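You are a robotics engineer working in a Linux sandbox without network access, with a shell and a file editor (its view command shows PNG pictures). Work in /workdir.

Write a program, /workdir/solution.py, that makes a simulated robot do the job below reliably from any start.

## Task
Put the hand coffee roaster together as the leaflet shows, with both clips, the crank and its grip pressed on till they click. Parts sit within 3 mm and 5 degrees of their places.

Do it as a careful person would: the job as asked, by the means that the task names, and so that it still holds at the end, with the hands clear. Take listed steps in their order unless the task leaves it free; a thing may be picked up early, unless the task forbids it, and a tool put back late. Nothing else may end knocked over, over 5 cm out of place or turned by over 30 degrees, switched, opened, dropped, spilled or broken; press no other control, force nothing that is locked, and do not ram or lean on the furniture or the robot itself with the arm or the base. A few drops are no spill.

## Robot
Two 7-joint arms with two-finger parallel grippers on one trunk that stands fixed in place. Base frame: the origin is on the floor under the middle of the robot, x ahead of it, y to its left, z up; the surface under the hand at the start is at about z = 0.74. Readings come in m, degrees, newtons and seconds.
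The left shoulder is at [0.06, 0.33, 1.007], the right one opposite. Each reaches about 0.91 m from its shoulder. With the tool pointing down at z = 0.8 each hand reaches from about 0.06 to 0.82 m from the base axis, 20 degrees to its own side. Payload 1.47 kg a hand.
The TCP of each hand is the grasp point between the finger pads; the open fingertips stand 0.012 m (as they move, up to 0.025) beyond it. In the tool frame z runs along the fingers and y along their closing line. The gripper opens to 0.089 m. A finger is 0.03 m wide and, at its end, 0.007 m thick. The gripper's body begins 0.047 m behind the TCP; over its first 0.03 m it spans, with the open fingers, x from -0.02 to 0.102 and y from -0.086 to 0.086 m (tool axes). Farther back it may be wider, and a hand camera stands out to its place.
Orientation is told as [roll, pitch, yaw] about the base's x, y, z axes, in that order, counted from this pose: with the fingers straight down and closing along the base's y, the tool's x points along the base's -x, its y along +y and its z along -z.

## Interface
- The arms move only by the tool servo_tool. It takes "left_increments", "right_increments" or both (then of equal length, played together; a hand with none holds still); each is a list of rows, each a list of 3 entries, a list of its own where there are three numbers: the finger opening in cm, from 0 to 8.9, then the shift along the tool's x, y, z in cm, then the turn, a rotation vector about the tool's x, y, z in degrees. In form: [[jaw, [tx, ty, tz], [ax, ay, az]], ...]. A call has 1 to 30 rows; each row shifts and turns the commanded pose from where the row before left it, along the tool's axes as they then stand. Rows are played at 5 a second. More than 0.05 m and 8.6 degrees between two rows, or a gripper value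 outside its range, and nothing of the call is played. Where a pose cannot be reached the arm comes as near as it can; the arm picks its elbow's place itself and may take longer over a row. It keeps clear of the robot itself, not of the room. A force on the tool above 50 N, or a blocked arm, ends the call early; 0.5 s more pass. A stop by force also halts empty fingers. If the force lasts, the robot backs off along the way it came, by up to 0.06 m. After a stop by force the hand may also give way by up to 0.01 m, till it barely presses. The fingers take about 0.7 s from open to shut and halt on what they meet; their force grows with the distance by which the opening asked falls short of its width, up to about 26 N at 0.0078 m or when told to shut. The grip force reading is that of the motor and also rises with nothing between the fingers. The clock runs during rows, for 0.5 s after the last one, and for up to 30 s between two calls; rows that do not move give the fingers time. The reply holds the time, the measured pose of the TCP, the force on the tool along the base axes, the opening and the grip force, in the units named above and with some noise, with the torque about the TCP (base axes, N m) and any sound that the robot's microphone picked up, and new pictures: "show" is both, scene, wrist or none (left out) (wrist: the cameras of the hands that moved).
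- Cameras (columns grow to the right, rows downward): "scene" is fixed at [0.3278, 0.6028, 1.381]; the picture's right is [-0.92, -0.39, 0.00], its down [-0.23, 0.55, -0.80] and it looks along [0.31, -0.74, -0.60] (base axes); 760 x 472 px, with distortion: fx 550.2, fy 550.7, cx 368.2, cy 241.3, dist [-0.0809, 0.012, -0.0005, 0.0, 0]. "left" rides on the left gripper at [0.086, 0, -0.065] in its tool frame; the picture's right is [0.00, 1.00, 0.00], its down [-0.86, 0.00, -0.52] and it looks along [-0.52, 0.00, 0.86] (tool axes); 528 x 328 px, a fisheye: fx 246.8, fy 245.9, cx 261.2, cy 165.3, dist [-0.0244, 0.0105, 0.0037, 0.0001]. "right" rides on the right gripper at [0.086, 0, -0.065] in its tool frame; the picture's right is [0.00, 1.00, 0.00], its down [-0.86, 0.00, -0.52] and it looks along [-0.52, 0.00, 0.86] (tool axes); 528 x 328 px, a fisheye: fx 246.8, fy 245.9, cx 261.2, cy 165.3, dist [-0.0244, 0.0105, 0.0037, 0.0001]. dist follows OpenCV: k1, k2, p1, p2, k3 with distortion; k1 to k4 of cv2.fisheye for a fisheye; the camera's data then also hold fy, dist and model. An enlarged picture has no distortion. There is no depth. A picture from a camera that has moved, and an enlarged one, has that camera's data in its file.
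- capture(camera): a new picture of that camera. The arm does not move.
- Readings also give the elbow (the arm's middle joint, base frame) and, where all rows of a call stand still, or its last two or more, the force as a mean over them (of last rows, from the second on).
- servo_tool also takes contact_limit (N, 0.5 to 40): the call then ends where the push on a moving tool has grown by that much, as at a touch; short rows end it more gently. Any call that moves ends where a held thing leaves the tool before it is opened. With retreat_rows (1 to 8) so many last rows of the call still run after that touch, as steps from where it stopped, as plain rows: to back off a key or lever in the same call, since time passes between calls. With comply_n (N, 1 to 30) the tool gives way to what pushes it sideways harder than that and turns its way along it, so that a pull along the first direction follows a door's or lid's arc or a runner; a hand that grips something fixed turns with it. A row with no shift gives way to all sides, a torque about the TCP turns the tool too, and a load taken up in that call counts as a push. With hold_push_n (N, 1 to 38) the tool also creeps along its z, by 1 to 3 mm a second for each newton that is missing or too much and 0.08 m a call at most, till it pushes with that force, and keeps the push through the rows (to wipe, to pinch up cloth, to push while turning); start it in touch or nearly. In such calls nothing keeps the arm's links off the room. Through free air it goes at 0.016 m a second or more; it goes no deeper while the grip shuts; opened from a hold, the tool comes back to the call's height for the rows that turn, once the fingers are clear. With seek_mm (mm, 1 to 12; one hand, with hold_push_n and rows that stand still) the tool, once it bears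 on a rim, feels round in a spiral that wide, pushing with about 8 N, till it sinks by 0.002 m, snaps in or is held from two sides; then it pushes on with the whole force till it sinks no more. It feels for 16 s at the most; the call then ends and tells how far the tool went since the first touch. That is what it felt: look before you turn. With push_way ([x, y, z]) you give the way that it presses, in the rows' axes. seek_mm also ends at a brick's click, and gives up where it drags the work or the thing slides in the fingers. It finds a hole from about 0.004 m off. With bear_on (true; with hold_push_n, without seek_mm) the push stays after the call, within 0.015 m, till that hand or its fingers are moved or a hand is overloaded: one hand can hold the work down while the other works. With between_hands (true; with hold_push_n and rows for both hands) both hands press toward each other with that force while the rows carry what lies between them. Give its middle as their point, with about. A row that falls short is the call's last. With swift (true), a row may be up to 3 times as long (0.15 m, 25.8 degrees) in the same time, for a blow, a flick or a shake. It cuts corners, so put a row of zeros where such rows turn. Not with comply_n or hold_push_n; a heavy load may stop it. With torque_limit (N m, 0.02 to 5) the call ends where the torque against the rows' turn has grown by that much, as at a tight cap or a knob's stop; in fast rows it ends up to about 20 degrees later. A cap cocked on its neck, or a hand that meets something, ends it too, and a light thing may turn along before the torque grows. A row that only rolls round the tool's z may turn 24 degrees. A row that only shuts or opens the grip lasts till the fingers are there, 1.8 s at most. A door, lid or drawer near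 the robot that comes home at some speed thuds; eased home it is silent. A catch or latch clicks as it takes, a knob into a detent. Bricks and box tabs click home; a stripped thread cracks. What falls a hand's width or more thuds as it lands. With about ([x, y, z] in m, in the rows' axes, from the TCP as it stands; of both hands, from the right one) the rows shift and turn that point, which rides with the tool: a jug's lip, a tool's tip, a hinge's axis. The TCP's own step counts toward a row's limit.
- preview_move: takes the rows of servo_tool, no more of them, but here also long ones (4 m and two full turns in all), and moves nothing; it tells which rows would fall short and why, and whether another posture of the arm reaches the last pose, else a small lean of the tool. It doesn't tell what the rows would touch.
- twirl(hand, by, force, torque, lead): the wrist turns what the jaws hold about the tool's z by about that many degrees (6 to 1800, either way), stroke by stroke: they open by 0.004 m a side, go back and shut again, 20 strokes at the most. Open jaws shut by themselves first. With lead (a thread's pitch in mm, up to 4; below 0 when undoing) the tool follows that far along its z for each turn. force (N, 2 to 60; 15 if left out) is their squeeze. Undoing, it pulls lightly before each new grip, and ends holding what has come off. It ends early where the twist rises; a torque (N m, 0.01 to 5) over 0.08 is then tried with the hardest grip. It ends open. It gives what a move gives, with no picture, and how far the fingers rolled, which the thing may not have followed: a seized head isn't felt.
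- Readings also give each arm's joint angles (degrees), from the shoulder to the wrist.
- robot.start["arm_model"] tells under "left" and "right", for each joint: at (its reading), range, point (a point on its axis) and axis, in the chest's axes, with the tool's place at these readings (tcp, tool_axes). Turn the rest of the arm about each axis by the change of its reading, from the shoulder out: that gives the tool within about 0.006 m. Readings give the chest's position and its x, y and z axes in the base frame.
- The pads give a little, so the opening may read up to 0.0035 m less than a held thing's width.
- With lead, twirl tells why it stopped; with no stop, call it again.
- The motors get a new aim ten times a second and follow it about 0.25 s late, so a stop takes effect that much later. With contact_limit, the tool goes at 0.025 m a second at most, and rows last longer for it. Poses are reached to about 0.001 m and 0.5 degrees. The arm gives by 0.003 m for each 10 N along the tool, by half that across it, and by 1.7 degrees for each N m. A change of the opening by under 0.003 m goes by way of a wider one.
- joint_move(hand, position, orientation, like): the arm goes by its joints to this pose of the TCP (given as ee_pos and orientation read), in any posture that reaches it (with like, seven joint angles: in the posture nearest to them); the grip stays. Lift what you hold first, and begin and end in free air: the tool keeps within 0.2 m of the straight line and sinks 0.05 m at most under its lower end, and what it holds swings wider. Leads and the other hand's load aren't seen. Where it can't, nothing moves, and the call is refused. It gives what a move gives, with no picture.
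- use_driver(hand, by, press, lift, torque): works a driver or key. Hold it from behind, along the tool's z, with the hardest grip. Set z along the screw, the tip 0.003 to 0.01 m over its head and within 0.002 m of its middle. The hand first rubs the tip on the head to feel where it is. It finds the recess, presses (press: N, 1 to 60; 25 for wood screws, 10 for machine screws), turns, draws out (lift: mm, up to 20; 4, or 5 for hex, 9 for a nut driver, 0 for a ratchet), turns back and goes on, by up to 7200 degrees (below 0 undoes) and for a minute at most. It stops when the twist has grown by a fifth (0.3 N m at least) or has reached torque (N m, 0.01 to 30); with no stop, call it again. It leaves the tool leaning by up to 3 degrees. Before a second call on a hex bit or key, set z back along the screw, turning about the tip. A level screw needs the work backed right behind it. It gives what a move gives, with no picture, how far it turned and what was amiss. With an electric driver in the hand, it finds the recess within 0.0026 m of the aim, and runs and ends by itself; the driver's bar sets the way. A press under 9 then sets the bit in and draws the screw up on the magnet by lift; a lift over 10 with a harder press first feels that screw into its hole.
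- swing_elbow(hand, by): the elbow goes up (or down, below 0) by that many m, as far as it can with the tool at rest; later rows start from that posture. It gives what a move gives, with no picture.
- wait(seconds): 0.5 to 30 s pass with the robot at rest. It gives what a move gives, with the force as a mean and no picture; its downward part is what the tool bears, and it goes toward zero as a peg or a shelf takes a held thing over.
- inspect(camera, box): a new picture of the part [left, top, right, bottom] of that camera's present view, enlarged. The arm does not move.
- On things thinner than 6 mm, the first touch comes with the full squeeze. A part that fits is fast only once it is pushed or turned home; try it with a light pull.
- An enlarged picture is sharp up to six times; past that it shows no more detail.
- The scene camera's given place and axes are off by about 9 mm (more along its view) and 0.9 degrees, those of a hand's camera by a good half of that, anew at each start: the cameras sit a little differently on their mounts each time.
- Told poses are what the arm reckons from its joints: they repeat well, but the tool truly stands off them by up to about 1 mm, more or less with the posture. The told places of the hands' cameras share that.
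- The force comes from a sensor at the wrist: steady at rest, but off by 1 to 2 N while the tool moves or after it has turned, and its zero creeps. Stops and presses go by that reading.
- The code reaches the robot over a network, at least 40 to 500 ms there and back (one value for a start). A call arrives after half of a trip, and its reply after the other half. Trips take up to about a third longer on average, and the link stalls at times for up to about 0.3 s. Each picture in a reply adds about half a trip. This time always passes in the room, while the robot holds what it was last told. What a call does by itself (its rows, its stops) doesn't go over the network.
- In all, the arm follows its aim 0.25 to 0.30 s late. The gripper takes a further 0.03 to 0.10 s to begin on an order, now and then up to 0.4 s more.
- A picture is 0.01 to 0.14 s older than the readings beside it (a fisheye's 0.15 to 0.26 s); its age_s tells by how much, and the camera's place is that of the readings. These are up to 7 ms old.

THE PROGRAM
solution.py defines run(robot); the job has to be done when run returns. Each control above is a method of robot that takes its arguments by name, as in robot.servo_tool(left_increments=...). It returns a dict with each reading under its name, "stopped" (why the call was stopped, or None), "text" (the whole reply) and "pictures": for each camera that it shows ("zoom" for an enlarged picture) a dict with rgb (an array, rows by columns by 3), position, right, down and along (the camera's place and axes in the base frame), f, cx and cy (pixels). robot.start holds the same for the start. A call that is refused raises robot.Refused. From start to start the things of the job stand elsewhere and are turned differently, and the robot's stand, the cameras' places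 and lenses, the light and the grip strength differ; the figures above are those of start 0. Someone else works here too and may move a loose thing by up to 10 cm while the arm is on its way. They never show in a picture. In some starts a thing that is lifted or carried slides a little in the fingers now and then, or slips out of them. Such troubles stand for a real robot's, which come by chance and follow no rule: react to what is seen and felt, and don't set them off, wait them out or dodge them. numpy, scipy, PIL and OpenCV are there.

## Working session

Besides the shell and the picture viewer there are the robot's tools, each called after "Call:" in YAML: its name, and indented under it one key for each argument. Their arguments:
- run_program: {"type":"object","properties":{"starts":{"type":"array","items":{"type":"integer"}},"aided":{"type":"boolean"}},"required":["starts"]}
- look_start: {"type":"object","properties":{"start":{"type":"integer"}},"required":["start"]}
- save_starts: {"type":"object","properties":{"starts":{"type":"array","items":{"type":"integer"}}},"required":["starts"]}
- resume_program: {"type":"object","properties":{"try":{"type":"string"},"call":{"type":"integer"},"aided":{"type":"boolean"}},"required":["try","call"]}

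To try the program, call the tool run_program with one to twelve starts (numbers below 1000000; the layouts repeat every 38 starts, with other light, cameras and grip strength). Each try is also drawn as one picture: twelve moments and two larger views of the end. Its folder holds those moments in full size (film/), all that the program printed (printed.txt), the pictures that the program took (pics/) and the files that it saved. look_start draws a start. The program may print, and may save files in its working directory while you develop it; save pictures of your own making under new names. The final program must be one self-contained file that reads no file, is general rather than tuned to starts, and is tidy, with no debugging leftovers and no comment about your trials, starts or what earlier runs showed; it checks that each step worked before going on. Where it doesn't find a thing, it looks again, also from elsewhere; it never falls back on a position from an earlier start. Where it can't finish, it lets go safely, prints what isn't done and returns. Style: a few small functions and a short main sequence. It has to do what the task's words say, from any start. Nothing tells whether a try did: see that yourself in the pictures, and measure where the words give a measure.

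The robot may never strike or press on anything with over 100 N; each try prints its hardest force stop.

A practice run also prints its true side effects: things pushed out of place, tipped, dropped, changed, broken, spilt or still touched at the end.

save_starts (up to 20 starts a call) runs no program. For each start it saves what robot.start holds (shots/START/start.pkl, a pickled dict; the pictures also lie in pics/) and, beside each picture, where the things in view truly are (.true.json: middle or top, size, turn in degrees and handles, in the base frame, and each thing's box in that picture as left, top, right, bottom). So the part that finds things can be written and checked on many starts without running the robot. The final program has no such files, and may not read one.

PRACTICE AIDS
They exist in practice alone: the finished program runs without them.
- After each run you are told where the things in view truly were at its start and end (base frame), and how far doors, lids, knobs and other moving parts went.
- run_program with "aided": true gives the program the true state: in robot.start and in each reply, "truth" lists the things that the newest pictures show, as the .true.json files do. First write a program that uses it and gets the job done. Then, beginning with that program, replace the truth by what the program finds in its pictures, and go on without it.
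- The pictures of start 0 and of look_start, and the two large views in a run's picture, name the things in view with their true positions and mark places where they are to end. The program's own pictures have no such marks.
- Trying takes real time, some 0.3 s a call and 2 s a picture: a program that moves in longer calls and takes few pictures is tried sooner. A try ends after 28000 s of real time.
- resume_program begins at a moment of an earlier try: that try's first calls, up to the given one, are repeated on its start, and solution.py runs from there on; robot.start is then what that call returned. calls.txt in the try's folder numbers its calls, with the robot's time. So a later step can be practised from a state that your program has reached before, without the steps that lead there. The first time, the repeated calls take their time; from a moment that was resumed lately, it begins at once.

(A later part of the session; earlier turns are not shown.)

```bash
cd /workdir && cat src/d_hunt.py src/e_hand.py src/f_plan.py
```

```text
# ---------------------------------------------------------------- finding a part that has fallen

def edge_places(view, points, tangents):
    """The direction, row and column at which the view shows each of these points of edges."""
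    (x, y, z), (u, v, w) = np.moveaxis(points, -1, 0), np.moveaxis(tangents, -1, 0)
    way = (np.arctan2(x * w - u * z, v * z - y * w) * (WAYS / np.pi) + WAYS + 0.5).astype(int) % WAYS
    return way, *[np.clip(view.f * side / np.maximum(z, 1) + centre + 0.5, 0, size - 1).astype(int)
                  for side, centre, size in zip((y, x), view.centre[::-1].tolist(), view.size)]


def new_edges(view, colour, others):
    """For each of several directions: an image of the edges beside this colour that the known things do not account for."""
    (points, tangents), warmth, shown = view.edges(others), cv2.blur(view.warmth, (3, 3)), 1 - view.mask(view.limbs)
    suits = cv2.inRange(warmth - np.percentile(warmth[shown > 0], 30), colour[0], colour[1] + 0.1)
    shown = cv2.erode(shown, np.ones((7, 7))) * (GATE + (1 - GATE) * cv2.dilate(suits, np.ones((7, 7))) / np.float32(255))
    known = np.zeros((WAYS, *view.size), bool)
    known[edge_places(view, apply(inv(view.camera), points), tangents @ view.camera[:3, :3])] = True
    known = maximum_filter(known, (3, *[2 * round(KW * view.f / 280) + 1] * 2), mode='wrap')
    return [saturate(across(view.slopes(1.0), np.cos(a), np.sin(a)) / SAT) * shown * np.float32(1 - KD * old)
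            for a, old in zip(np.pi * np.arange(WAYS, dtype=np.float32) / WAYS, known)]


def fitness(shape, poses, view, images):
    """How well the outline of the shape in each pose lies on the edges of these images."""
    poses = (inv(view.camera) @ poses).astype(np.float32)
    ways = np.einsum('aji,aj->ai', poses[:, :3, :3], unit(-apply(poses, shape.middle[None])[:, 0]))
    codes, which = np.unique((np.round(5 * ways).astype(int) + 5) @ (121, 11, 1), return_inverse=True)
    sketches = np.array([shape.sketch(c // 121 - 5, c // 11 % 11 - 5, c % 11 - 5)[:, ::SKIP] for c in codes.tolist()], np.float32)
    points, tangents = (sketches[which] @ poses[:, None, :3, :3].swapaxes(2, 3)).swapaxes(0, 1)
    return images[edge_places(view, points + poses[:, None, :3, 3], tangents)].mean(1)


def rested(shape, poses, floors):
    """The poses raised or lowered till the shape lies on what is under it; the floors bound that from both sides."""
    points = apply(poses, shape.props)
    poses[:, 2, 3] += np.clip(0, *[(value_under(points, floor) - points[..., 2]).max(1) for floor in floors])
    return poses


def best_of_each(keys, scores, quota):
    """The indices of the best few among those that share a key, the best first."""
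    order = np.lexsort((-scores, keys))
    order = order[np.arange(len(order)) - np.searchsorted(keys[order], keys[order]) < quota]
    return order[np.argsort(-scores[order])]


def hunt(views, shape, others, heights, allowed, centre, spread):
    """Poses of any attitude in which the views may show the shape; guesses about the centre are bred and sifted."""
    rng, middle, size = np.random.default_rng(), shift(*shape.middle), shape.radius
    edges, floors = [new_edges(view, shape.colour, others) for view in views], (-widened(-heights, 4) - 1.5, widened(heights, 3) - 1.5)
    lying = np.concatenate([turned(shape, attitude) for attitude in attitudes(shape)])[:, :3, :3]

    def guesses(places):
        poses = nudges(np.c_[places, np.zeros_like(places)])
        tilts = rng.normal(size=places.shape) * rng.choice((0, 0, 12, 25, 100, 100), (len(places), 1))
        poses[:, :3, :3] = Rotation.from_rotvec(tilts, degrees=True).as_matrix() @ rng.choice(lying, len(places))
        return poses @ inv(middle)

    poses = guesses(rng.normal(centre, (spread, spread, 40), (N0, 3)))
    for grain, count, fresh in SCHEDULE:
        blurs = [size * grain * view.f / 280 for view in views]
        images = [np.array([(cv2.GaussianBlur(e, (0, 0), blur) - SUB * cv2.blur(e, (int(6 * blur + 8),) * 2)) for e in some]) for some, blur in zip(edges, blurs)]
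        for _ in range(REP):
            poses = np.concatenate([rested(shape, some, floors) for some in batches(poses, 2000)])
            scores = np.concatenate([sum(fitness(shape, some, *seen) for seen in zip(views, images)) for some in batches(poses, 2000)])
            middles = apply(poses, shape.middle[None])[:, 0]
            scores *= value_under(middles, allowed) / (1 + (norm((middles - centre)[:, :2], axis=1) / (PRI * spread)) ** 2)
            cells = (middles[:, :2] // (size / 2)) @ (1e3, 1)
            turns = np.round(2.5 * poses[:, :3, 2 * shape.round:3].reshape(len(poses), -1))
            keep = best_of_each(cells + turns @ np.sqrt(np.arange(turns.shape[1]) + 1.5) % 1, scores, 1)
            keep = keep[best_of_each(cells[keep], scores[keep], count * QUOTA / spread)][:count]
            best, parents = poses[keep], np.repeat(poses[keep], KIDS // len(keep), 0)
            steps = rng.normal(size=(len(parents), 6)) * rng.uniform(0.2, 1.5, (len(parents), 1)) * grain * np.repeat((size, 80), 3)
            poses = np.concatenate([best, parents @ middle @ nudges(steps) @ inv(middle),
                                    guesses(rng.choice(middles[keep], fresh) + rng.normal(size=(fresh, 3)) * size / 5)])
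    return best, scores[keep]


def distinct(shape, poses, apart):
    """The poses without those that are nearly the same as an earlier one."""
    points, kept = apply(poses[:, None] @ shape.symmetries, shape.props), []
    for k, some in enumerate(points):
        if all(norm(some - points[j, 0], axis=-1).max(1).min() > apart for j in kept):
            kept.append(k)
    return poses[kept]


N0, SUB, REP, QUOTA, KIDS, KW, KD, SAT, SKIP = 60000, 0.7, 3, 7, 15000, 1.5, 0.8, 1.5, 2
SCHEDULE = ((0.12, 1500, 20000), (0.08, 1000, 20000), (0.055, 500, 10000), (0.035, 250, 0), (0.02, 120, 0))
GATE, PRI = 0.4, 3.5


# ---------------------------------------------------------------- the arms

WIDE = 88.9


class Hand:
    """An arm. taken: the held thing's pose in the hand when it was picked up. grasp: that pose as last seen."""

    def __init__(self, robot, side):
        self.robot, self.side, self.reply = robot, side, robot.start
        self.sign = 1 if side == 'left' else -1
        self.opening, self.correction, self.matches = WIDE, np.eye(4), []
        self.held, self.width, self.taken, self.grasp, self.clicked = None, 0, None, None, False

    @property
    def pose(self):
        axes = Rotation.from_euler('xyz', self.reply[f'{self.side}_orientation'], degrees=True).as_matrix()
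        return frame(1000 * np.array(self.reply[f'{self.side}_ee_pos']), axes) @ DOWN

    @property
    def gap(self):
        return 1000 * self.reply[f'{self.side}_finger_gap']

    @property
    def force(self):
        return np.array(self.reply[f'{self.side}_ft_force'])

    @property
    def twisted(self):
        return abs(self.reply[f'{self.side}_joint angles'][2]) > 35

    def ask(self, control, **arguments):
        try:
            return getattr(self.robot, control)(**arguments)
        except self.robot.Refused as refusal:
            raise Trouble(f'refused: {refusal}') from None

    def posture(self, poses):
        """With the elbow up: the stretch from shoulder to wrist, the wrist's bend, and the last joint's spin."""
        axis = poses[..., :3, 2]
        wrist = flange = poses[..., :3, 3] - 247 * axis - (60, 330 * self.sign, 1007)
        for _ in range(5):
            stretch = norm(wrist, axis=-1)
            elbow = np.arccos(np.clip((stretch ** 2 + 351 ** 2 - 298 ** 2) / (2 * 351 * stretch), -1, 1))
            slope = (np.arcsin(wrist[..., 2] / stretch) - elbow - np.radians(12.7))[..., None]
            forearm = unit(wrist * (1, 1, 0)) * np.cos(slope) + np.sin(slope) * (0, 0, 1)
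            side = unit(forearm - axis * dot(forearm, axis)[..., None])
            wrist = flange - 76 * side
        bend = angle(forearm, axis) * np.sign(dot(side, unit(wrist * (1, 1, 0))) + 0.5)
        return stretch, bend, np.degrees(np.arctan2(dot(side, poses[..., :3, 1]), dot(side, poses[..., :3, 0])))

    def strain(self, poses):
        """What it costs to hold these poses; infinite where the arm cannot."""
        stretch, bend, spin = self.posture(poses)
        able = (stretch > 230) & (stretch < 636) & (bend > 14) & (bend < 150) & (abs(spin) < 163)
        able &= poses[..., 1, 3] * self.sign > -180
        return np.where(able, ((stretch - 440) / 190) ** 4 + (spin / 160) ** 6 + (18 / bend) ** 4, np.inf)

    def bones(self, pose):
        """Points along the middle of the hand and the forearm."""
        flange = apply(pose, (0, 0, -247))
        elbow = (flange + (60, 330 * self.sign, 1007)) / 2 + (0, 0, 200)
        return np.r_[np.linspace(apply(pose, (0, 0, -90)), flange, 5), np.linspace(flange, elbow, 8)]

    def spun(self, pose, spin):
        return pose @ turn(z=self.posture(pose)[2] - spin)

    def play(self, poses, rests=0, **options):
        """Sends the hand through the poses, one to a row; tells whether nothing stopped it."""
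        steps = [offset(inv(a) @ b) for a, b in zip([self.pose, *poses], poses)] + [np.zeros(6)] * rests
        rows = [[self.opening / 10, (step[:3] / 10).tolist(), step[3:].tolist()] for step in steps]
        for some in batches(rows, 30):
            self.reply = self.ask('servo_tool', **{f'{self.side}_increments': some}, **options)
            self.clicked |= 'snap' in self.reply['text']
            if self.reply['stopped']:
                return False
        return True

    def move(self, *goals, pace=42, rests=1, **options):
        poses = [p for a, b in zip([self.pose, *goals], goals) for p in steps_between(a, b, pace)]
        return self.play(poses, rests, **options)

    def set_opening(self, opening):
        self.opening = min(opening, WIDE)
        self.play([], rests=2)

    def unfold(self, pose):
        """Goes to the pose by the joints, into the posture with the elbow up."""
        x, y = pose[:2, 3] - (60, 330 * self.sign)
        like = [-self.sign * np.degrees(np.arctan2(y, x)), -20, 0, 140, 0, 60, self.sign * self.posture(pose)[2]]
        angles = Rotation.from_matrix((pose @ DOWN)[:3, :3]).as_euler('xyz', degrees=True)
        self.reply = self.ask('joint_move', hand=self.side, position=(pose[:3, 3] / 1000).tolist(),
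                              orientation=angles.tolist(), like=[float(a) for a in like])

    def look(self, point, radius):
        """An enlarged picture of what lies within this radius of the point."""
        lens = self.robot.start['pictures'][self.side]
        ray = apply(inv(self.pose @ MOUNT), point)
        centre = lens['f'] * np.arctan2(norm(ray[:2]), ray[2]) * unit(ray[:2]) + (lens['cx'], lens['cy'])
        half = np.clip(lens['f'] * np.arctan2(radius, norm(ray)), 44, 150)
        centre = np.clip(centre, half, np.array(lens['rgb'].shape[1::-1]) - half)
        reply = self.ask('inspect', camera=self.side, box=np.r_[centre - half, centre + half].astype(int).tolist())
        return View(reply['pictures']['zoom'], self.gap, self.correction)


class Bench:
    """The two hands, and all that is known of the table."""

    def __init__(self, robot):
        self.hands = [Hand(robot, side) for side in ('left', 'right')]
        self.things, self.base, self.located = [], None, None
        self.ground, self.table = np.full(CELLS[::-1], TABLE + 1.5, np.float32), None

    @property
    def clicked(self):
        return any(hand.clicked for hand in self.hands)

    def other(self, hand):
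        return self.hands[hand is self.hands[0]]

    def one(self, part):
        return next(thing for thing in self.things if thing.shape is part)

    def family(self, thing):
        """The thing with all that it holds."""
        return [thing, *[other for other in self.things if other.holder is thing]]

    def whole(self, thing):
        """The shape of the thing with all that it holds."""
        return thing.shape.laden(*[(held.shape, tuple(offset(inv(thing.pose) @ held.pose).round(2)))
                                   for held in self.family(thing)[1:]])

    def rest(self, things):
        return [other for other in self.things if other not in things]

    def carry(self, thing, pose):
        """Notes that the thing has this pose, and that what it holds has gone along."""
        motion = pose @ inv(thing.pose)
        for member in self.family(thing):
            member.pose = motion @ member.pose

    def heights(self, without):
        heights = self.ground.copy()
        for thing in self.rest(without):
            for solid in thing.shape.solids:
                (left, near), (right, far) = [cells_at(f(apply(thing.pose, solid.corners), 0)) for f in (np.min, np.max)]
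                cells = np.s_[near:far + 1, left:right + 1]
                starts = apply(inv(thing.pose), np.c_[XS[cells].ravel(), YS[cells].ravel(), np.full(XS[cells].size, 2e3)])
                tops = 2e3 - solid.first_hit(starts, -thing.pose[2:3, :3])
                heights[cells] = np.maximum(heights[cells], tops.reshape(XS[cells].shape))
        return heights


def widened(heights, margin):
    return cv2.dilate(heights, cv2.getStructuringElement(cv2.MORPH_ELLIPSE, (2 * int(margin / CELL) + 1,) * 2))


def route(bench, hand, goal):
    """Poses on the way to the goal, raised over all that stands in between; the last joint keeps off its stop."""
    start, held = hand.pose, [hand.held] if hand.held else []
    spins, way = hand.posture(np.array([start, goal]))[2], goal[:3, 3] - start[:3, 3]
    swing = unit(np.cross(start[:3, 2], goal[:3, 2])) * angle(start[:3, 2], goal[:3, 2])
    count = int(max(norm(way) / 36, np.hypot(norm(swing), spins[1] - spins[0]) / 7)) + 2
    poses = np.array([hand.spun(shift(*start[:3, 3] + s * way) @ turn(*s * swing) @ frame(axes=start[:3, :3]),
                                spins[0] + s * (spins[1] - spins[0])) for s in np.linspace(0, 1, count)])
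    points = np.concatenate([gripper(0, WIDE)[::3], *[apply(hand.grasp, t.shape.points[::5]) for t in held]])
    points = apply(poses, points)
    heights = np.maximum(widened(bench.heights(held), 20), TABLE + 25)
    lifts = np.maximum((value_under(points, heights) + 18 - points[..., 2]).max(1), 0)
    poses[:, 2, 3] += maximum_filter1d(lifts, 3)
    return [*poses, goal]


def travel(bench, hand, goal):
    hand.move(*route(bench, hand, goal), pace=48, rests=2)
    check_hold(hand)
    if norm(offset(inv(goal) @ hand.pose)) > 4 and not hand.reply['stopped']:
        hand.move(goal, rests=2)
    if norm(offset(inv(goal) @ hand.pose)) > 4:
        raise Trouble(f'the {hand.side} hand does not get to its place')


def check_hold(hand):
    """Notes where the thing in the hand is, if there is one."""
    if thing := hand.held:
        thing.pose = hand.pose @ hand.grasp
        if hand.gap < 1:
            hand.held = None
            raise Trouble(f'the {thing.shape.name} has slipped out of the fingers')


def park(bench, hand):
    """Takes the hand out of the other's way, and its elbow back up."""
    place = shift(310, 420 * hand.sign, 1000) @ DOWN
    place = hand.spun(place, np.clip(hand.posture(hand.pose)[2], -120, 120))
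    if norm(hand.pose[:3, 3] - place[:3, 3]) > 20:
        hand.move(*route(bench, hand, place), pace=48)
        check_hold(hand)
    for pose in (place, hand.spun(shift(420, 380 * hand.sign, 1000) @ DOWN, 0)):
        if hand.twisted or norm(offset(inv(place) @ hand.pose)) > 20:
            with suppress(Trouble):
                hand.unfold(pose)
    if hand.pose[1, 3] * hand.sign < 330:
        raise Trouble(f'the {hand.side} hand does not get out of the way')


BEARINGS = np.array([turn(z=yaw) @ turn(y=pitch) @ DOWN @ shift(*-MOUNT[:3, 3])
                     for pitch in (0, 15, 30, 45) for yaw in range(0, 360, 10)])


def vantages(bench, hand, eyes, target):
    """For those of these eyes that the hand's camera can get to: the handiest pose with the target in view, and its cost."""
    heights, found = widened(bench.heights([]), 25), []
    for eye in eyes:
        poses = shift(*eye) @ BEARINGS
        aside = angle((poses @ MOUNT)[:, :3, 2], unit(np.subtract(target, eye)))
        costs = hand.strain(poses) + np.where(aside < 35, (aside / 18) ** 2, np.inf) + 8 * (1 + poses[:, 2, 2])
        costs += abs(hand.posture(poses)[2] - hand.posture(hand.pose)[2]) / 200
        points = apply(poses[costs.argmin()], gripper(0, WIDE)[::3])
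        if costs.min() < np.inf and (points[:, 2] > value_under(points, heights) + 25).all():
            found.append((poses[costs.argmin()], costs.min()))
    return found


def is_clear(hand, pose, other):
    return cdist(hand.bones(pose), other.bones(other.pose)).min() > 210


def tour(bench, hand, eyes, target, radius):
    """Views of the target from those of these eyes that the hand gets to."""
    poses, views = [pose for pose, _ in vantages(bench, hand, eyes, target)], []
    for pose in sorted(poses, key=lambda pose: hand.posture(pose)[2], reverse=bool(hand.posture(hand.pose)[2] > 0)):
        park(bench, bench.other(hand))
        if is_clear(hand, pose, bench.other(hand)):
            with suppress(Trouble):
                hand.opening = WIDE
                travel(bench, hand, pose)
                views.append(hand.look(target, radius))
    return views


# ---------------------------------------------------------------- choosing a grasp

# By how much the fingers are wider than a part when they come and when they go, and how far they may spring open.
SLACK, EASE, SPRING = 8, 4, 18
UP = shift(z=55)


@dataclass
class Plan:
    """Which hand takes a part, the hand's pose there, the part's pose in the hand, and its width between the fingers."""
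    hand: Hand
    pick: np.ndarray
    grasp: np.ndarray
    width: float


@lru_cache
def grasps(part):
    """For each pinch of the part: its width, the hand's poses on the part, and what each of them costs."""
    found = []
    for rank, (centre, width) in enumerate(part.pinches):
        sheet = np.array(list(product(range(-40, 41), (width / 2 - 0.4,), range(-40, 41))))
        patch = apply(centre, sheet[part.distance(apply(centre, sheet)) < 0])
        hand, poses, costs = gripper(width + 1, width + 1)[::2], [], []
        for tilt, flip, depth, side in product(range(-180, 180, 10), (0, 180) if len(part.symmetries) == 1 else (0,),
                                               (-18, -12, -6, 0, 3, 5, 7, 9, 12, 16, 22), (0, -8, 8)):
            pose = centre @ turn(y=180 + tilt) @ turn(z=flip) @ shift(side, 0, depth - fingertip(width))
            x, _, z = (apply(inv(pose), patch) - (0, 0, fingertip(width))).T
            pressed = -z[(abs(x) < 13) & (z < -2.5) & (z > -38)]
            near = apply(pose, hand)
            near = near[((near > part.low - 1) & (near < part.high + 1)).all(1)]
            if len(pressed) > 12 and pressed.mean() > 3.5 and (part.distance(near) > 0).all():
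                poses.append(pose)
                costs.append(20 / np.sqrt(len(pressed)) + 14 / (pressed.mean() - 2.5)
                             + abs(depth) / 20 + abs(side) / 8 + abs(tilt) / 15 + np.sqrt(rank))
        found.append((width, np.array(poses), np.array(costs)))
    return found


def crowding(poses, width, slack, maps):
    """What the nearness of other things costs at these poses; infinite where the hand would touch one."""
    hand, costs = gripper(width, min(width + slack, WIDE)), np.full(poses.shape[:-2], np.inf)
    bulky = np.clip(-hand[:, 2] / 40, 0, 1)
    for k in np.flatnonzero((poses[..., 2, 2] < -0.1).any(1)):
        usable = poses[k, :, 2, 2] < -0.1
        points = apply(poses[k, usable].astype(np.float32), hand)
        cells = cells_at(points)
        cells = cells[..., 1] * CELLS[0] + cells[..., 0]
        touches = [(heights.ravel()[cells] + 0.8 + margin * bulky > points[..., 2]).any(1) for margin, heights in maps]
        costs[k, usable] = np.where(touches[0], np.inf, np.sum(touches[1:], axis=0))
    return costs


def obstacles(bench, thing, pose):
    """Charts of the heights of all else, widened by several margins; beside a flat thing the fingers may feel for the table."""
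    heights = bench.heights(bench.family(thing))
    heights[heights < TABLE + 2] = min(TABLE + 1.5, apply(pose, thing.shape.corners)[:, 2].max() - 10)
    return [(margin, widened(heights, margin)) for margin in (1.5, 4.5, 9, 18)]


def leverage(poses, middle):
    """What it costs that a weight at this middle would turn between the fingers at these poses."""
    return abs(np.cross(middle - apply(poses, [(0, 0, 20)])[..., 0, :], poses[..., :3, 1])[..., 2]) / 20


def plan(bench, hands, thing, source, target, hover=UP, doubt=0):
    """The cheapest way to take the thing from one pose to another, or None; doubt varies the choice."""
    maps, best, chosen = obstacles(bench, thing, source), np.inf, None
    for width, poses, costs in grasps(thing.shape):
        ends = [(pose @ thing.shape.symmetries)[:, None] @ poses for pose in (source, target)]
        room = [crowding(end, width, slack, maps) + doubt * np.random.random(end.shape[:2])
                for end, slack in zip(ends, (SLACK, max(EASE, SPRING - width)))]
        room[0] += leverage(ends[0], apply(source, thing.shape.middle))
        for hand in hands:
            pick, place = [cost + np.maximum(hand.strain(end), hand.strain(back @ end))
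                           for cost, end, back in zip(room, ends, (UP, hover))]
            totals = costs + pick.min(0) + place.min(0)
            k = totals.argmin()
            if totals[k] < best:
                spins = [hand.posture(end[:, k])[2] for end in ends]
                i = (pick[:, k] + abs(spins[0] - hand.posture(hand.pose)[2]) / 300).argmin()
                j = (place[:, k] + abs(spins[1] - spins[0][i]) / 300).argmin()
                best, chosen = totals[k], Plan(hand, ends[0][i, k], inv(ends[1][j, k]) @ target, width)
    return chosen


def open_spots(bench, thing, poses):
    """For each of these poses of the thing: how far it would stay from everything else."""
    free = (bench.table & (bench.ground < TABLE + 5)).astype(np.uint8)
    room = np.minimum(CELL * distance_to(1 - free), distances(bench.rest(bench.family(thing))))
    points = lattice(*zip(thing.shape.low, thing.shape.high), 10)
    return value_under(apply(poses, points), room).min(1)
```

```bash
cd /workdir && cat src/g_look.py; cat src/z_dev.py | head -150
```

```text
# ---------------------------------------------------------------- getting to know the table

SURE, LIKELY, FAINT = 0.52, 0.42, 0.2


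def fit_fingers(views, depth):
    """The support, the camera's correction and the matched points for a fit to the fingers that begins at this depth."""
    for view in views:
        view.correct(shift(z=depth))
    camera, shots = views[0].camera, [(view, *view.edges(view.limbs[:2])) for view in views]
    rough = best_trial(shots, camera, (15, 15, 0, 0, 0, 0), (0.9, 0.9, 1))
    x, support = fit_edges(shots, lambda x, _: rough @ camera @ nudge(x) @ inv(camera), (3, 3, 3, 0.4, 0.4, 0.4),
                           (8, 6, 4, 3, 2, 1.5, 1.5))
    motion = rough @ camera @ nudge(x) @ inv(camera)
    matches = [(view, points[::4], view.pixels(apply(motion, points[::4]))) for view, points, _ in shots]
    return support, shift(z=depth) @ inv(camera) @ inv(motion) @ camera, matches


def calibrate_on_fingers(hand):
    """Finds how the camera sits on its mount from the look of the fingers."""
    views = []
    for opening, radius in ((40, 36), (WIDE, 62)):
        hand.set_opening(opening)
        views.append(hand.look(apply(hand.pose, (0, 0, fingertip(opening) - 14)), radius))
    _, hand.correction, hand.matches = max((fit_fingers(views, depth) for depth in range(-24, 25, 3)), key=first)


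def calibrate_on_base(bench, hand):
    """Refines the camera's mount, and the base's pose, from views of the base's four sides."""
    base, matches = bench.base, []
    eyes = apply(base.pose, [(0, -135, 225), (110, 0, 225), (0, 135, 225), (-110, 0, 225)])
    for view in (views := tour(bench, hand, eyes, base.middle, 105)):
        motion, support = register([view], [base], bench.things, (7, 7, 0, 0, 0, 2), (3, 3, 3, 0.5, 0.5, 1))
        points = view.edges([base], bench.things)[0][::8]
        if support > 0.35:
            matches.append((view, points, view.pixels(apply(motion, points))))
    if len(matches) < max(2, len(views) - 1):
        raise Trouble('the base is not where it was')

    def misses(x):
        errors = [x / (5, 5, 5, 0.6, 0.6, 0.6, 5, 5, 0.5, 3)]
        for seen, pose in ((hand.matches, np.eye(4)), (matches, base.pose @ shift(*x[6:9]) @ turn(z=x[9]) @ inv(base.pose))):
            for view, points, pixels in seen:
                view.correct(hand.correction @ nudge(x[:6]))
                errors.append((view.pixels(apply(pose, points)) - pixels).ravel() * 2 / np.sqrt(len(points)))
        return np.concatenate(errors)

    x = least_squares(misses, np.zeros(10), loss='soft_l1', f_scale=0.3).x
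    hand.correction, base.pose = hand.correction @ nudge(x[:6]), level(base.pose @ shift(*x[6:9]) @ turn(z=x[9]))
    return views


def overlook(bench, hand, x, y, spin):
    """A wide view of the table about this point."""
    pose = hand.spun(shift(x, y, 1050) @ DOWN, spin)
    for _ in range(2):
        pose = hand.spun(shift(*(x, y) + 70 * pose[:2, 0], 1050) @ DOWN, spin)
    while np.isinf(hand.strain(pose)):
        pose = hand.spun(shift(*pose[:2, 3] + 20 * unit((400, 200 * hand.sign) - pose[:2, 3]), 1050) @ DOWN, spin)
    travel(bench, hand, pose)
    return hand.look(apply(pose, (-70, 0, 310)), 185)


def survey(bench, spin):
    views = []
    for hand in bench.hands:
        park(bench, bench.other(hand))
        for x, y in ((430, 280), (690, 280), (690, 80), (430, 80)):
            with suppress(Trouble):
                views.append(overlook(bench, hand, x, y * hand.sign, -spin * hand.sign))
    return views


def look_around(bench, point, radius):
    """Views of the point from about three sides, by the nearer of the empty hands and if need be by the other."""
    middle, views = np.array([min(point[0], 700), point[1], TABLE]), []
    for hand in sorted(bench.hands, key=lambda hand: -hand.sign * point[1]):
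        eyes = [middle + apply(turn(z=yaw), (110, 0, 280)) for yaw in (70, 180, 290)]
        eyes = [eye for eye in eyes if all(norm(eye - view.eye) > 60 for view in views)]
        views += [] if hand.held else tour(bench, hand, eyes, point, radius)
    return views


def find(bench, thing, views, poses, least, guesses=()):
    """Notes where the views show the thing, looking closer if in doubt; tells whether they bear it out well enough."""
    shape, others = bench.whole(thing), bench.rest(bench.family(thing))
    sighted = sightings(views, shape, poses, others, bench.table & (distances(others) > 6))
    found = sorted((appraise(views, Thing(shape, pose), others) for pose in [*guesses, *sighted[:int(1 + 200 / shape.radius)]]),
                   key=first, reverse=True)
    if found and found[0][0] < SURE:
        rivals, found = [Thing(shape, pose) for score, pose in found[:4] if score > max(0.8 * found[0][0], FAINT)], []
        while rivals:
            point = rivals[0].middle
            close = look_around(bench, point, shape.radius + 35)
            found += [appraise(close, rival, others) for rival in rivals if norm(rival.middle - point) < 20]
            rivals = [rival for rival in rivals if norm(rival.middle - point) >= 20]
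    score, pose = max(found, key=first, default=(0, None))
    if score > least:
        bench.carry(thing, pose)
    return score > least


def take_stock(bench):
    """Finds all parts of the kit, looking again from other sides while one is missing."""
    views, missing = [], list(KIT)
    for spin, least in ((160, 0.36), (90, 0.3), (-90, FAINT)):
        views += survey(bench, spin)
        bench.ground, bench.table = surroundings(views, bench.things)
        for part in list(missing):
            thing, known = Thing(part, np.eye(4)), bench.things
            bench.things = [*known, thing, *[Thing(held, pose, thing) for held, pose in part.load]]
            if find(bench, thing, views, turned(bench.whole(thing), np.eye(4)), least):
                missing.remove(part)
            else:
                bench.things = known
        if not missing:
            break
    else:
        raise Trouble('not found: ' + ', '.join(part.name for part in missing))
    bench.base, drum = bench.one(BASE), bench.one(DRUM)
    bench.ground, bench.table = surroundings(views, bench.things)
    views = look_around(bench, drum.middle, 110)
    drum.pose = appraise(views, drum, bench.things, 8)[1]
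    drum.pose = max((drum.pose, drum.pose @ turn(z=180)), key=lambda pose: has_shaft(views, pose))


def confirm(bench, view, thing):
    """Corrects the pose of a thing that is to be picked up, and of its holder, from a close view."""
    root, just_located = thing.holder or thing, bench.located
    score, pose = appraise([view], Thing(bench.whole(root), root.pose), bench.rest(bench.family(root)), 8)
    bench.located = None
    if score > FAINT:
        bench.carry(root, pose)
    elif just_located is not root:
        raise Trouble(f'the {thing.shape.name} is not where it was')


def locate(bench, thing, guesses=()):
    """Finds a thing again that has been moved or has fallen: round where it was, and else all over the table."""
    shape, views = bench.whole(thing), look_around(bench, np.r_[thing.middle[:2], TABLE + 20], 150)
    guesses = [guess for guess in (thing.pose, thing.origin, *guesses) if guess is not None]
    score, pose = max((appraise(views, Thing(shape, guess), bench.rest(bench.family(thing)), 8) for guess in guesses), key=first)
    bench.located = thing
    if score > LIKELY:
        return bench.carry(thing, pose)
    if shape.radius > 70:
        poses = turned(shape, np.eye(4))
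        poses = poses[poses[:, :3, 0] @ thing.pose[:3, 0] > 0]
    else:
        poses = np.concatenate([turned(shape, attitude) for attitude in attitudes(shape)])
    for spin, least in ((None, 0.36), (160, 0.3), (90, FAINT)):
        views += survey(bench, spin) if spin else []
        if find(bench, thing, views, poses, least, [pose]):
            return
    raise Trouble(f'the {shape.name} is lost')


# ================================================================ DEV ONLY
import pickle, time, sys, os, traceback, io
np.set_printoptions(precision=1, suppress=True, linewidth=200)
_LOG = open('log.txt', 'w')
_S = {'n': 0, 'v': 0, 't': 0.0, 'truth': {}, 'bench': None}


def _log(*a):
    print(f"[{_S['n']} t={_S['t']:.0f} cpu={time.process_time():.0f}]", *a, file=_LOG, flush=True)


def _dropping(robot, kw):
    """Practice only: opens the fingers in mid-air after so many rows, to try the recovery."""
    key, left = _S['drop']
    rows = kw.get(key)
    if not rows or rows[0][0] > 0 or 'contact_limit' in kw:
        _S['drop'] = None if rows else _S['drop']
        return robot.servo_tool(**kw)
    if left >= len(rows):
        _S['drop'] = key, left - len(rows)
        return robot.servo_tool(**kw)
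    _S['drop'] = None
    hand = _S['bench'].hands[key[0] == 'r']
    rows = [[min(hand.width / 10 + 0.8, 8.9) if k >= left else 0, *row[1:]] for k, row in enumerate(rows[:left + 2])]
    robot.servo_tool(**{key: rows})
    reply = dict(robot.servo_tool(**{key: [[0, [0, 0, 0], [0, 0, 0]]] * 2}))
    reply['stopped'] = 'dropped for practice'
    _log('  DROPPED FOR PRACTICE')
    return reply


class _Proxy:
    def __init__(self, robot):
        self._r, self.start, self.Refused = robot, robot.start, robot.Refused
        self._truth(robot.start)

    def _truth(self, reply):
        _S['now'] = reply.get('truth') or _S.get('now')
        for t in reply.get('truth') or []:
            _S['truth'].setdefault(t['name'], []).append((_S['n'], t['centre'], t.get('yaw'), t.get('tilt')))

    def __getattr__(self, name):
        def call(**kw):
            try:
                reply = _dropping(self._r, kw) if name == 'servo_tool' and _S.get('drop') else getattr(self._r, name)(**kw)
            except Exception as e:
                _S['n'] += 1
                _log(name, 'EXC', repr(e))
                raise
            _S['n'] += 1
            _S['t'] = reply.get('time_s', _S['t'])
            self._truth(reply)
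            side = 'left' if 'left_increments' in kw or kw.get('hand') == 'left' or kw.get('camera') == 'left' else 'right'
            opts = {k: v for k, v in kw.items() if 'increments' not in k and k not in ('like', 'position', 'orientation')}
            if name != 'inspect':
                rows = kw.get(f'{side}_increments') or []
                g = lambda k: np.array(reply.get(f'{side}_{k}'))
                extra = [l for l in reply['text'].split('\n') if l and not l.startswith(('left_', 'right_', 'time_s', 'chest', 'truth'))]
                extra = [l.replace('the commanded pose', '#').split('#')[0] for l in extra if 'joints allow' not in l]
                _S.setdefault('calls', []).append((_S['n'], name, side, rows, opts, reply['stopped'], g('ee_pos'), g('orientation')))
                _log(name[:5], side[0], len(rows), opts or '', 'p', 1000 * g('ee_pos'), g('orientation'), 'F', g('ft_force'),
                     'gap %.1f' % (1000 * g('finger_gap')), g('finger_force'), 'q', g('joint angles').round(), 'STOP' if reply['stopped'] else '', ' | '.join(extra)[:400])
            return reply
        return call


def _overlay(view, things, others, motion):
    im = (255 * (view.picture['rgb'][..., ::-1] / 255.) ** 0.7).astype(np.uint8).copy()
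    for ts, colour in ((things, (255, 120, 0)), ([t.moved(motion) for t in things], (0, 0, 255))):
        p, _ = view.edges(ts, [o for o in others if o not in things])
        for u in view.pixels(p)[::2]:
            cv2.circle(im, tuple(int(round(a * 16)) for a in u), 9, colour, -1, cv2.LINE_AA, 4)
    return im


_register = register


def register(views, things, others, spread, freedom, pivot=None):
    motion, support = _register(views, things, others, spread, freedom, pivot)
    who = sys._getframe(1).f_code.co_name
    if who in ('align', 'check_seated', 'centre_drum', 'calibrate_on_base') or who == 'tie' and len(views) > 1:
        _S['v'] += 1
        piv = shift(*things[0].middle)
        if views:
            _log('  REG', _S['v'], who, things[0].shape.name, len(things), 'moved', offset(inv(piv) @ motion @ piv), 'at', apply(motion, things[0].middle), 'sup %.2f' % support)
            cv2.imwrite(f"reg{_S['v']:03d}.jpg", np.hstack([cv2.resize(_overlay(v, things, others, motion), (528, 528)) for v in views[:2]]))
    return motion, support


_look = Hand.look
_VIEWS = open('views.pkl', 'wb')


def _look2(self, point, radius):
    view = _look(self, point, radius)
    pic = dict(view.picture)
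    pic['rgb'] = cv2.imencode('.png', pic['rgb'])[1]
    b = _S['bench']
    pickle.dump(dict(n=_S['n'], who=sys._getframe(1).f_code.co_name, side=self.side, pic=pic, gap=self.gap, correction=self.correction, grasp=self.grasp,
                     held=b.things.index(self.held) if self.held in b.things else None, truth=_S['now'], tag=_S.get('tag'),
                     things=[(t.shape.name, t.pose.copy(), b.things.index(t.holder) if t.holder else None) for t in b.things]), _VIEWS)
    _VIEWS.flush()
    return view


Hand.look = _look2
_bench_init = Bench.__init__


def _bench_init2(self, robot):
    _bench_init(self, robot)
    _S['bench'] = self


Bench.__init__ = _bench_init2
_PARTS = {p.name: p for p in (*KIT, STAND, SHIELD, DRUM)}


def _snapshot(tag):
    b = _S['bench']
    state = dict(things=[(t.shape.name, t.pose, b.things.index(t.holder) if t.holder else None) for t in b.things], astray=[t.astray for t in b.things], ground=b.ground.astype(np.float16), table=b.table,
                 corr=[h.correction for h in b.hands], opening=[h.opening for h in b.hands], n=_S['n'], tag=tag)
    pickle.dump(state, open(f"state{_S['n']:04d}.pkl", 'wb'))
    _log('=====', tag)


def _restore(robot, path):
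    state, b = pickle.load(open(path, 'rb')), Bench(robot)
    b.things = [Thing(_PARTS[n], p) for n, p, _ in state['things']]
    for t, (_, _, h) in zip(b.things, state['things']):
        t.holder = None if h is None else b.things[h]
    for t, a in zip(b.things, state['astray']):
        t.astray = a
    b.base, b.ground, b.table = b.one(BASE), state['ground'].astype(np.float32), state['table']
    for h, c, o in zip(b.hands, state['corr'], state['opening']):
        h.correction, h.opening = c, o
    _S['n'] = state['n']
    return b, state['tag']


def _traced(f, before=None, after=None):
    def g(*a, **k):
        if before:
            before(*a, **k)
        out = f(*a, **k)
        if after:
            after(out, *a, **k)
```

```bash
cd /workdir && cat src/h_steps.py
```

```text
# ---------------------------------------------------------------- handling

def close_on(hand, pose, width):
    """Comes down to the pose and shuts the fingers on what is this wide."""
    hand.move(shift(z=22) @ pose, pace=25, rests=0)
    if not hand.move(pose, pace=5, contact_limit=5):
        raise Trouble('the fingers met something on the way down')
    hand.move(pose)
    hand.width = width
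    hand.set_opening(0)
    if not max(width - 4, 1) < hand.gap < width + 2.5:
        raise Trouble(f'the fingers hold {hand.gap:.0f} mm instead of {width:.0f} mm')


def let_go(hand, back=UP):
    hand.held = None
    hand.set_opening(max(hand.width, hand.gap) + EASE)
    hand.move(back @ hand.pose, pace=20, rests=2)


def pick_up(bench, thing, chosen):
    hand = chosen.hand
    park(bench, bench.other(hand))
    if hand.twisted:
        park(bench, hand)
    thing.pose, hand.opening = chosen.pick @ chosen.grasp, min(chosen.width + SLACK, WIDE)
    travel(bench, hand, UP @ chosen.pick)
    confirm(bench, hand.look(thing.middle, thing.shape.radius + 15), thing)
    close_on(hand, thing.pose @ inv(chosen.grasp), chosen.width)
    missed = offset(inv(hand.pose) @ thing.pose @ inv(chosen.grasp))
    hand.held, hand.taken = thing, shift(missed[0], 0, missed[2]) @ chosen.grasp
    hand.grasp, thing.holder, thing.origin = hand.taken, None, hand.pose @ hand.taken
    hand.move(UP @ hand.pose, pace=14, rests=0)
    check_hold(hand)
    return hand


def set_down(bench, hand, spot):
    """Lowers the held thing onto this pose till it touches, and lets go."""
    thing, place = hand.held, spot @ inv(hand.grasp)
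    park(bench, bench.other(hand))
    travel(bench, hand, UP @ place)
    hand.move(shift(z=20) @ place, pace=15, rests=2, contact_limit=6)
    hand.move(shift(z=-4) @ place, pace=2.5, contact_limit=4)
    check_hold(hand)
    thing.pose = spot
    let_go(hand)


def relay(bench, thing, onward):
    """Sets the thing down in the open, as upright as it can be, and if possible so that there is a way onward."""
    zones = [np.array([shift(x, side * y) for x, y in product(range(360, 621, 20), range(0, 261, 20))]) for side in (-1, 1)]
    for attitude in attitudes(thing.shape):
        options = []
        for zone, yaw in product(zones, range(0, 360, 45)):
            spots = zone @ turn(z=yaw) @ turned(thing.shape, attitude)[0]
            room = open_spots(bench, thing, spots)
            spot = spots[np.argmax(np.minimum(room, 60) - norm(zone[:, :2, 3] - (470, 0), axis=1) / 8)]
            if room.max() > 15 and (chosen := plan(bench, bench.hands, thing, thing.pose, spot)):
                options.append((spot, chosen))
        if options:
            spot, chosen = next((option for option in options if onward(option[0])), options[np.random.randint(len(options))])
            return set_down(bench, pick_up(bench, thing, chosen), spot)
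    raise Trouble(f'the fingers do not get at the {thing.shape.name}')


def free_hands(bench, keep=False):
    """Opens the fingers; what they carry is first put back where it came from, unless it is to be kept."""
    for hand in sorted(bench.hands, key=lambda hand: hand.held is not None):
        with suppress(Trouble):
            check_hold(hand)
            if hand.held and not keep:
                set_down(bench, hand, hand.held.origin)
        if hand.opening == 0 and not hand.held:
            let_go(hand)


def set_up_base(bench, attempt):
    """Calibrates both cameras, and sets the base down with its crank end towards the right hand."""
    base = bench.base
    if attempt:
        free_hands(bench)
        locate(bench, base)
    near, far = sorted(bench.hands, key=lambda hand: -hand.sign * base.middle[1])
    views = calibrate_on_base(bench, near)
    base.pose = max((base.pose, base.pose @ turn(z=180)), key=lambda pose: has_label(views, pose))
    spots = np.array([base.pose, *[shift(x, y, TABLE) @ turn(z=yaw) for x, y, yaw in
                                   product(range(420, 561, 10), range(-100, 101, 10), (-90, -100, -110))]])
    astray = norm((spots[:, :2, 3] - (470, 0)) / 90, axis=1) + angle(spots[:, :3, 0], np.array([-0.17, -0.98, 0])) / 25
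    costs = astray ** 2 + 100 / (open_spots(bench, base, spots) + 1)
    if costs[0] > costs.min() + 3:
        chosen = plan(bench, bench.hands, base, base.pose, spots[costs.argmin()], doubt=attempt)
        if chosen is None:
            raise Trouble('no way to turn the base')
        set_down(bench, pick_up(bench, base, chosen), spots[costs.argmin()])
    calibrate_on_base(bench, far)


# ---------------------------------------------------------------- the leaflet's steps

@dataclass
class Step:
    """A part, its seat on the base, the kind of part that takes it, how deep it goes in and what play it has there.

    A part with a drop is let go that far above its seat; one that clicks has to be pressed home.
    """
    part: Part
    seat: np.ndarray
    taker: Part
    entry: float
    play: float
    drop: float = 0
    clicks: bool = False

    @property
    def sideways(self):
        return self.seat[2, 2] < 0.5

    @property
    def leeway(self):
        """How far short of its seat the part may stop and yet be in."""
        return self.entry - 3 if self.clicks else 2.5


LEAFLET = [Step(PAN, shift(z=10), BASE, 18, 1.4),
           Step(CUP, shift(z=14), PAN, 6, 1.8),
           Step(WICK, shift(z=17), CUP, 8, 2.5, drop=17),
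           Step(RING, shift(z=36), CUP, 6, 1.7),
           Step(LID, shift(z=44), RING, 6, 1.2),
           *[Step(STAND, shift(x, 0, 10) @ ACROSS, BASE, 18, 0.5) for x in (-62, 62)],
           *[Step(SHIELD, shift(0, y, 10), BASE, 18, 0.5) for y in (35.4, -35.4)],
           *[Step(BEARING, shift(x, 0, 98) @ ACROSS, STAND, 24, 0.4) for x in (-62, 62)],
           Step(DRUM, shift(z=106.6), BEARING, 19, 0.9),
           *[Step(CLIP, shift(x, 0, 113.1) @ ACROSS, STAND, 8.5, 0.5, clicks=True) for x in (-62, 62)],
           Step(CRANK, shift(78.7, 0, 106.6) @ OUTWARD, DRUM, 13.3, 0.4, clicks=True),
           Step(GRIP, shift(85, 0, 68.6) @ OUTWARD, CRANK, 20, 0.4, clicks=True)]


def takers(bench, step):
    """The parts of the roaster that take this step's part."""
    seat = (bench.base.pose @ step.seat)[None, :3, 3]
    return [thing for thing in bench.family(bench.base)
            if thing.shape is step.taker and thing.shape.distance(apply(inv(thing.pose), seat)) < 60]


def seat_of(bench, step):
    """The seat's pose, given where its takers stand; play that the fit can spare goes to making up for them."""
    astray = np.mean([thing.astray for thing in takers(bench, step)], axis=0)
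    return bench.base.pose @ shift(*unit(astray) * max(norm(astray) - max(step.play - 1, 0), 0)) @ step.seat


def backing(bench, step, distance):
    """The motion out of the seat by this distance."""
    return shift(*distance * (bench.base.pose @ step.seat)[:3, 2])


def take(bench, step, thing, attempt):
    """Picks the thing up so that it can go into its seat, first setting it down otherwise if need be."""
    hands, target = bench.hands[1:] if step.sideways else bench.hands, seat_of(bench, step) @ shift(z=step.drop)

    def onward(source):
        return plan(bench, hands, thing, source, target, backing(bench, step, step.entry + 25), attempt)

    for _ in range(4):
        if chosen := onward(thing.pose):
            return pick_up(bench, thing, chosen)
        relay(bench, thing, onward)
    raise Trouble(f'no way to take the {step.part.name} to its seat')


def looseness(things, point, eyes, others):
    """How loosely views from these eyes would fix where this point of the things is."""
    rows = []
    for eye in eyes:
        points, tangents = outlines(things, eye, others)
        normals = unit(np.cross(tangents, points - eye))
        rows += list(np.c_[normals, np.cross(points - point, normals) / 60])
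    rows = np.reshape(rows, (-1, 6))
    return np.sqrt(np.trace(inv(rows.T @ rows * things[0].shape.spacing + np.eye(6))[:3, :3]))


def watch(bench, hand, step, attempt):
    """Sends the idle hand to where its camera adds most to that of the busy one."""
    idle, point, own = bench.other(hand), hand.held.middle, (hand.pose @ MOUNT)[:3, 3]
    others = [*bench.things, *limbs(hand.pose, hand.gap)]
    ends = ([hand.held], hand.held.pose[:3, 3]), (takers(bench, step), seat_of(bench, step)[:3, 3])

    def cost(post):
        eye = (post[0] @ MOUNT)[:3, 3]
        doubt = sum(looseness(things, tip, (own, eye), others) for things, tip in ends)
        return doubt + 0.2 / norm(np.cross(unit(eye - point), unit(own - point))) + post[1] / 100 + norm(eye - point) / 1500

    eyes = [point + apply(turn(z=yaw * idle.sign) @ turn(y=-pitch), (distance, 0, 0))
            for yaw, pitch, distance in product(range(30, 151, 15), (24, 38, 55), (330, 420))]
    posts = sorted((post for post in vantages(bench, idle, eyes, point) if is_clear(idle, post[0], hand)), key=cost)
    if not posts:
        raise Trouble('the other hand finds no place to watch from')
    idle.opening = WIDE
    travel(bench, idle, posts[2 * attempt % len(posts)][0])


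def tie(bench, views, others, *groups):
    """Corrects the roaster's pose by the first of these groups of its parts, and ties the views to each in turn."""
    motion, support = register(views, groups[0], others, (4, 4, 0, 0, 0, 1.5), (1, 1, 0, 0, 0, 0.3))
    if support < 0.3:
        raise Trouble('the roaster is not where it was')
    bench.carry(bench.base, motion @ bench.base.pose)
    for view, things in product(views, groups):
        view.anchor(register([view], things, others, (1.5, 1.5, 0, 0, 0, 0), (0.7, 0.7, 0.3, 0, 0, 0))[0])


def look_at_seat(bench, hand, step, point):
    """Views of the point by both hands, tied to the parts that take this step's part; and what may hide things."""
    views = [hand.look(point, 85), bench.other(hand).look(point, 105)]
    others = [*bench.things, *views[0].limbs]
    tie(bench, views, others, bench.family(bench.base), takers(bench, step))
    return views, others


def align(bench, hand, step):
    """The pose of the hand at which the held part would be in its seat, as both cameras see the two."""
    hand.grasp, thing = hand.taken, hand.held
    check_hold(hand)
    views, others = look_at_seat(bench, hand, step, (thing.middle + seat_of(bench, step)[:3, 3]) / 2)
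    tool = views[0].drift @ hand.pose
    motion, support = register(views, [thing.moved(views[0].drift)], others, (7, 0, 7, 0, 10, 0), (1, 1, 1, 0.4, 1, 0.4),
                               pivot=hand.pose @ shift(z=fingertip(hand.gap) - 6))
    if support < 0.3:
        raise Trouble(f'the {step.part.name} is not in the fingers as it was')
    slide = inv(tool) @ motion @ tool
    hand.grasp = nudge(offset(slide) * (1, 0, 1, 0, 1, 0)) @ hand.taken
    return inv(views[0].drift) @ seat_of(bench, step) @ shift(z=step.drop) @ inv(slide @ hand.taken)


def insert(bench, hand, step):
    """Brings the held part into its seat; where it catches, backs out, looks again and tries a little aside.

    Gives how far the part stays short of its seat.
    """
    goal, mouth = align(bench, hand, step), backing(bench, step, step.entry + 4)
    axes = seat_of(bench, step)[:3, :3]
    hand.move(mouth @ goal, pace=5, rests=2, contact_limit=6)
    for tries in range(8):
        aside = apply(turn(z=137.5 * tries), (0.8 * step.play * np.sqrt(tries), 0, 0))
        goal = shift(*axes @ aside) @ align(bench, hand, step)
        hand.move(mouth @ goal)
        hand.move(mouth @ goal, backing(bench, step, 0 if step.drop else -2.5) @ goal, pace=2.5, contact_limit=3.5)
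        check_hold(hand)
        short = (hand.pose - goal)[:3, 3] @ axes[:, 2]
        if short < step.leeway or hand.clicked:
            return short
        hand.move(mouth @ goal, pace=5, rests=2)
    raise Trouble(f'the {step.part.name} stops {short:.0f} mm short of its seat')


def hold_drum(bench, hand):
    """Takes hold of the drum from above, with the camera away from the crank."""
    pose = bench.one(DRUM).pose @ shift(-20, 0, fingertip(56) - 12) @ DOWN
    park(bench, hand)
    hand.opening = 56 + SLACK
    travel(bench, hand, UP @ pose)
    close_on(hand, pose, 56)


def press(bench, hand, step, reach):
    """Pushes on in short steps till the part clicks, then eases off; against a push from the side the drum is held."""
    if step.sideways:
        hold_drum(bench, bench.other(hand))
    start, rest, out, sent = hand.pose, hand.force, seat_of(bench, step)[:3, 2], 0
    while not hand.clicked and sent < reach and (hand.force - rest) @ out < 32:
        hand.move(backing(bench, step, -1.2) @ hand.pose)
        sent += 1.2
    hand.move(backing(bench, step, sent + (hand.pose - start)[:3, 3] @ out) @ hand.pose)
    if step.sideways:
        let_go(bench.other(hand))


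def note_if_seated(bench, step, thing):
    """Counts the thing as a part of the roaster if it has clicked or its pose is that of its seat."""
    seat = seat_of(bench, step)
    x, y, z = (0, 0, 0) if bench.clicked else (thing.middle - apply(seat, thing.shape.middle)) @ seat[:3, :3]
    if bench.clicked or np.hypot(x, y) < 3.5 and abs(z) < step.leeway and angle(thing.pose[:3, 2], seat[:3, 2]) < 6:
        thing.holder, thing.pose = bench.base, shift(*seat[:2, :2] @ (x, y)) @ seat
        thing.astray = (inv(bench.base.pose) @ thing.pose - step.seat)[:3, 3]


def check_seated(bench, hand, step, thing):
    if not bench.clicked:
        views, others = look_at_seat(bench, hand, step, thing.middle)
        seated = Thing(step.part, seat_of(bench, step))
        motion, support = register(views, [seated], set(others) - {thing}, (2, 2, 3, 0, 0, 0), (1, 1, 1, 0.5, 0.5, 0.5))
        if support < 0.28:
            raise Trouble(f'the {step.part.name} is not seen in its seat')
        thing.pose = motion @ seated.pose
    note_if_seated(bench, step, thing)
    if thing.holder is None:
        raise Trouble(f'the {step.part.name} does not sit well')


def mount(bench, hand, step, attempt):
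    """Puts the held part into its seat."""
    thing, place = hand.held, seat_of(bench, step) @ shift(z=step.drop) @ inv(hand.grasp)
    park(bench, bench.other(hand))
    travel(bench, hand, backing(bench, step, step.entry + (55 if step.sideways else 25)) @ place)
    hand.move(backing(bench, step, step.entry + 25) @ place, rests=2)
    check_hold(hand)
    watch(bench, hand, step, attempt)
    short = insert(bench, hand, step)
    try:
        if step.clicks and not hand.clicked:
            press(bench, hand, step, short + 12)
    finally:
        let_go(hand, backing(bench, step, 55))
    check_seated(bench, hand, step, thing)


def tap(bench, step, thing):
    """Presses a part that is in its seat home with shut fingers."""
    top = thing.pose @ shift(z=thing.shape.high[2] - thing.shape.distance(np.array([(6, 0, thing.shape.high[2])]))[0])
    poses = [top @ turn(z=yaw) @ turn(y=180 + tilt) @ shift(13 * np.sign(tilt), 0, -fingertip(0))
             for yaw, tilt in product((0, 180), (0, -30, 30) if step.sideways else (0,))]
    hand, pose = min(product(bench.hands[1:] if step.sideways else bench.hands, poses),
                     key=lambda option: option[0].strain(option[1]) + 100 * option[1][2, 2])
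    park(bench, bench.other(hand))
    hand.opening = 0
    travel(bench, hand, backing(bench, step, 55) @ pose)
    hand.move(backing(bench, step, 14) @ pose, pace=15)
    hand.move(backing(bench, step, -4) @ pose, pace=2, contact_limit=3)
    press(bench, hand, step, 16)
    hand.move(backing(bench, step, 55) @ pose, pace=20)
    if not hand.clicked:
        raise Trouble(f'the {step.part.name} does not click')


def centre_drum(bench):
    """Sets the stands upright again where a push from the side has left them leaning."""
    drum, hand = bench.one(DRUM), bench.hands[0]
    for _ in range(4):
        views = look_around(bench, bench.base.middle + (0, 0, 50), 135)
        tie(bench, views, bench.things, [bench.base])
        drum.pose, drum.astray = bench.base.pose @ shift(z=106.6), (0, 0, 0)
        motion, _ = register(views, [drum], bench.things, (7, 0, 0, 0, 0, 0), (2, 0.5, 0.5, 0, 0, 0), drum.pose)
        lean = (inv(drum.pose) @ motion @ drum.pose)[0, 3]
        if abs(lean) < 1.5:
            return
        park(bench, bench.other(hand))
        hold_drum(bench, hand)
        hand.move(shift(*-lean * drum.pose[:3, 0]) @ hand.pose, pace=1, rests=2, contact_limit=8)
        let_go(hand)
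    print(f'the drum may stay {abs(lean):.0f} mm off the middle')


def review(bench, step, thing, afresh):
    """After a trouble: finds out where the roaster and the thing are now."""
    free_hands(bench, keep=not afresh)
    locate(bench, bench.base)
    if thing.holder is bench.base:
        thing.holder = None if afresh and not (step.sideways or bench.clicked) else bench.base
    elif thing.holder and not afresh:
        locate(bench, thing.holder)
    elif not any(hand.held for hand in bench.hands):
        thing.holder, seat = None, seat_of(bench, step)
        if not bench.clicked:
            locate(bench, thing, [seat] if norm((thing.middle - seat[:3, 3])[:2]) < 60 else [])
        note_if_seated(bench, step, thing)


def fit_part(bench, step, thing, attempt):
    if attempt:
        review(bench, step, thing, afresh=attempt % 2 == 0)
    if thing.holder is not bench.base:
        hand = next((hand for hand in bench.hands if hand.held), None) or take(bench, step, thing, attempt)
        mount(bench, hand, step, attempt)
    if step.clicks and not bench.clicked:
        tap(bench, step, thing)
    if step.sideways:
        centre_drum(bench)


def persist(action, *arguments):
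    """Tries the action till it works; it is told how often it has failed."""
    for attempt in range(7):
        with suppress(Trouble):
            return action(*arguments, attempt)
    action(*arguments, 7)


def do_step(bench, step):
    thing = min((thing for thing in bench.things if thing.shape is step.part and thing.holder is not bench.base),
                key=lambda thing: thing.middle[0])
    for hand in bench.hands:
        hand.clicked = False
    persist(fit_part, bench, step, thing)


def run(robot):
    bench, undone = Bench(robot), list(LEAFLET)
    try:
        for hand in bench.hands:
            hand.unfold(hand.spun(shift(310, 420 * hand.sign, 1000) @ DOWN, -120 * hand.sign))
            calibrate_on_fingers(hand)
        take_stock(bench)
        persist(set_up_base, bench)
        while undone:
            do_step(bench, undone[0])
            undone.pop(0)
    except Trouble as trouble:
        print(f'Stopped, as {trouble}. Not fitted:', ', '.join(step.part.name for step in undone))
    with suppress(Trouble):
        free_hands(bench)
        for hand in bench.hands:
            park(bench, hand)
```

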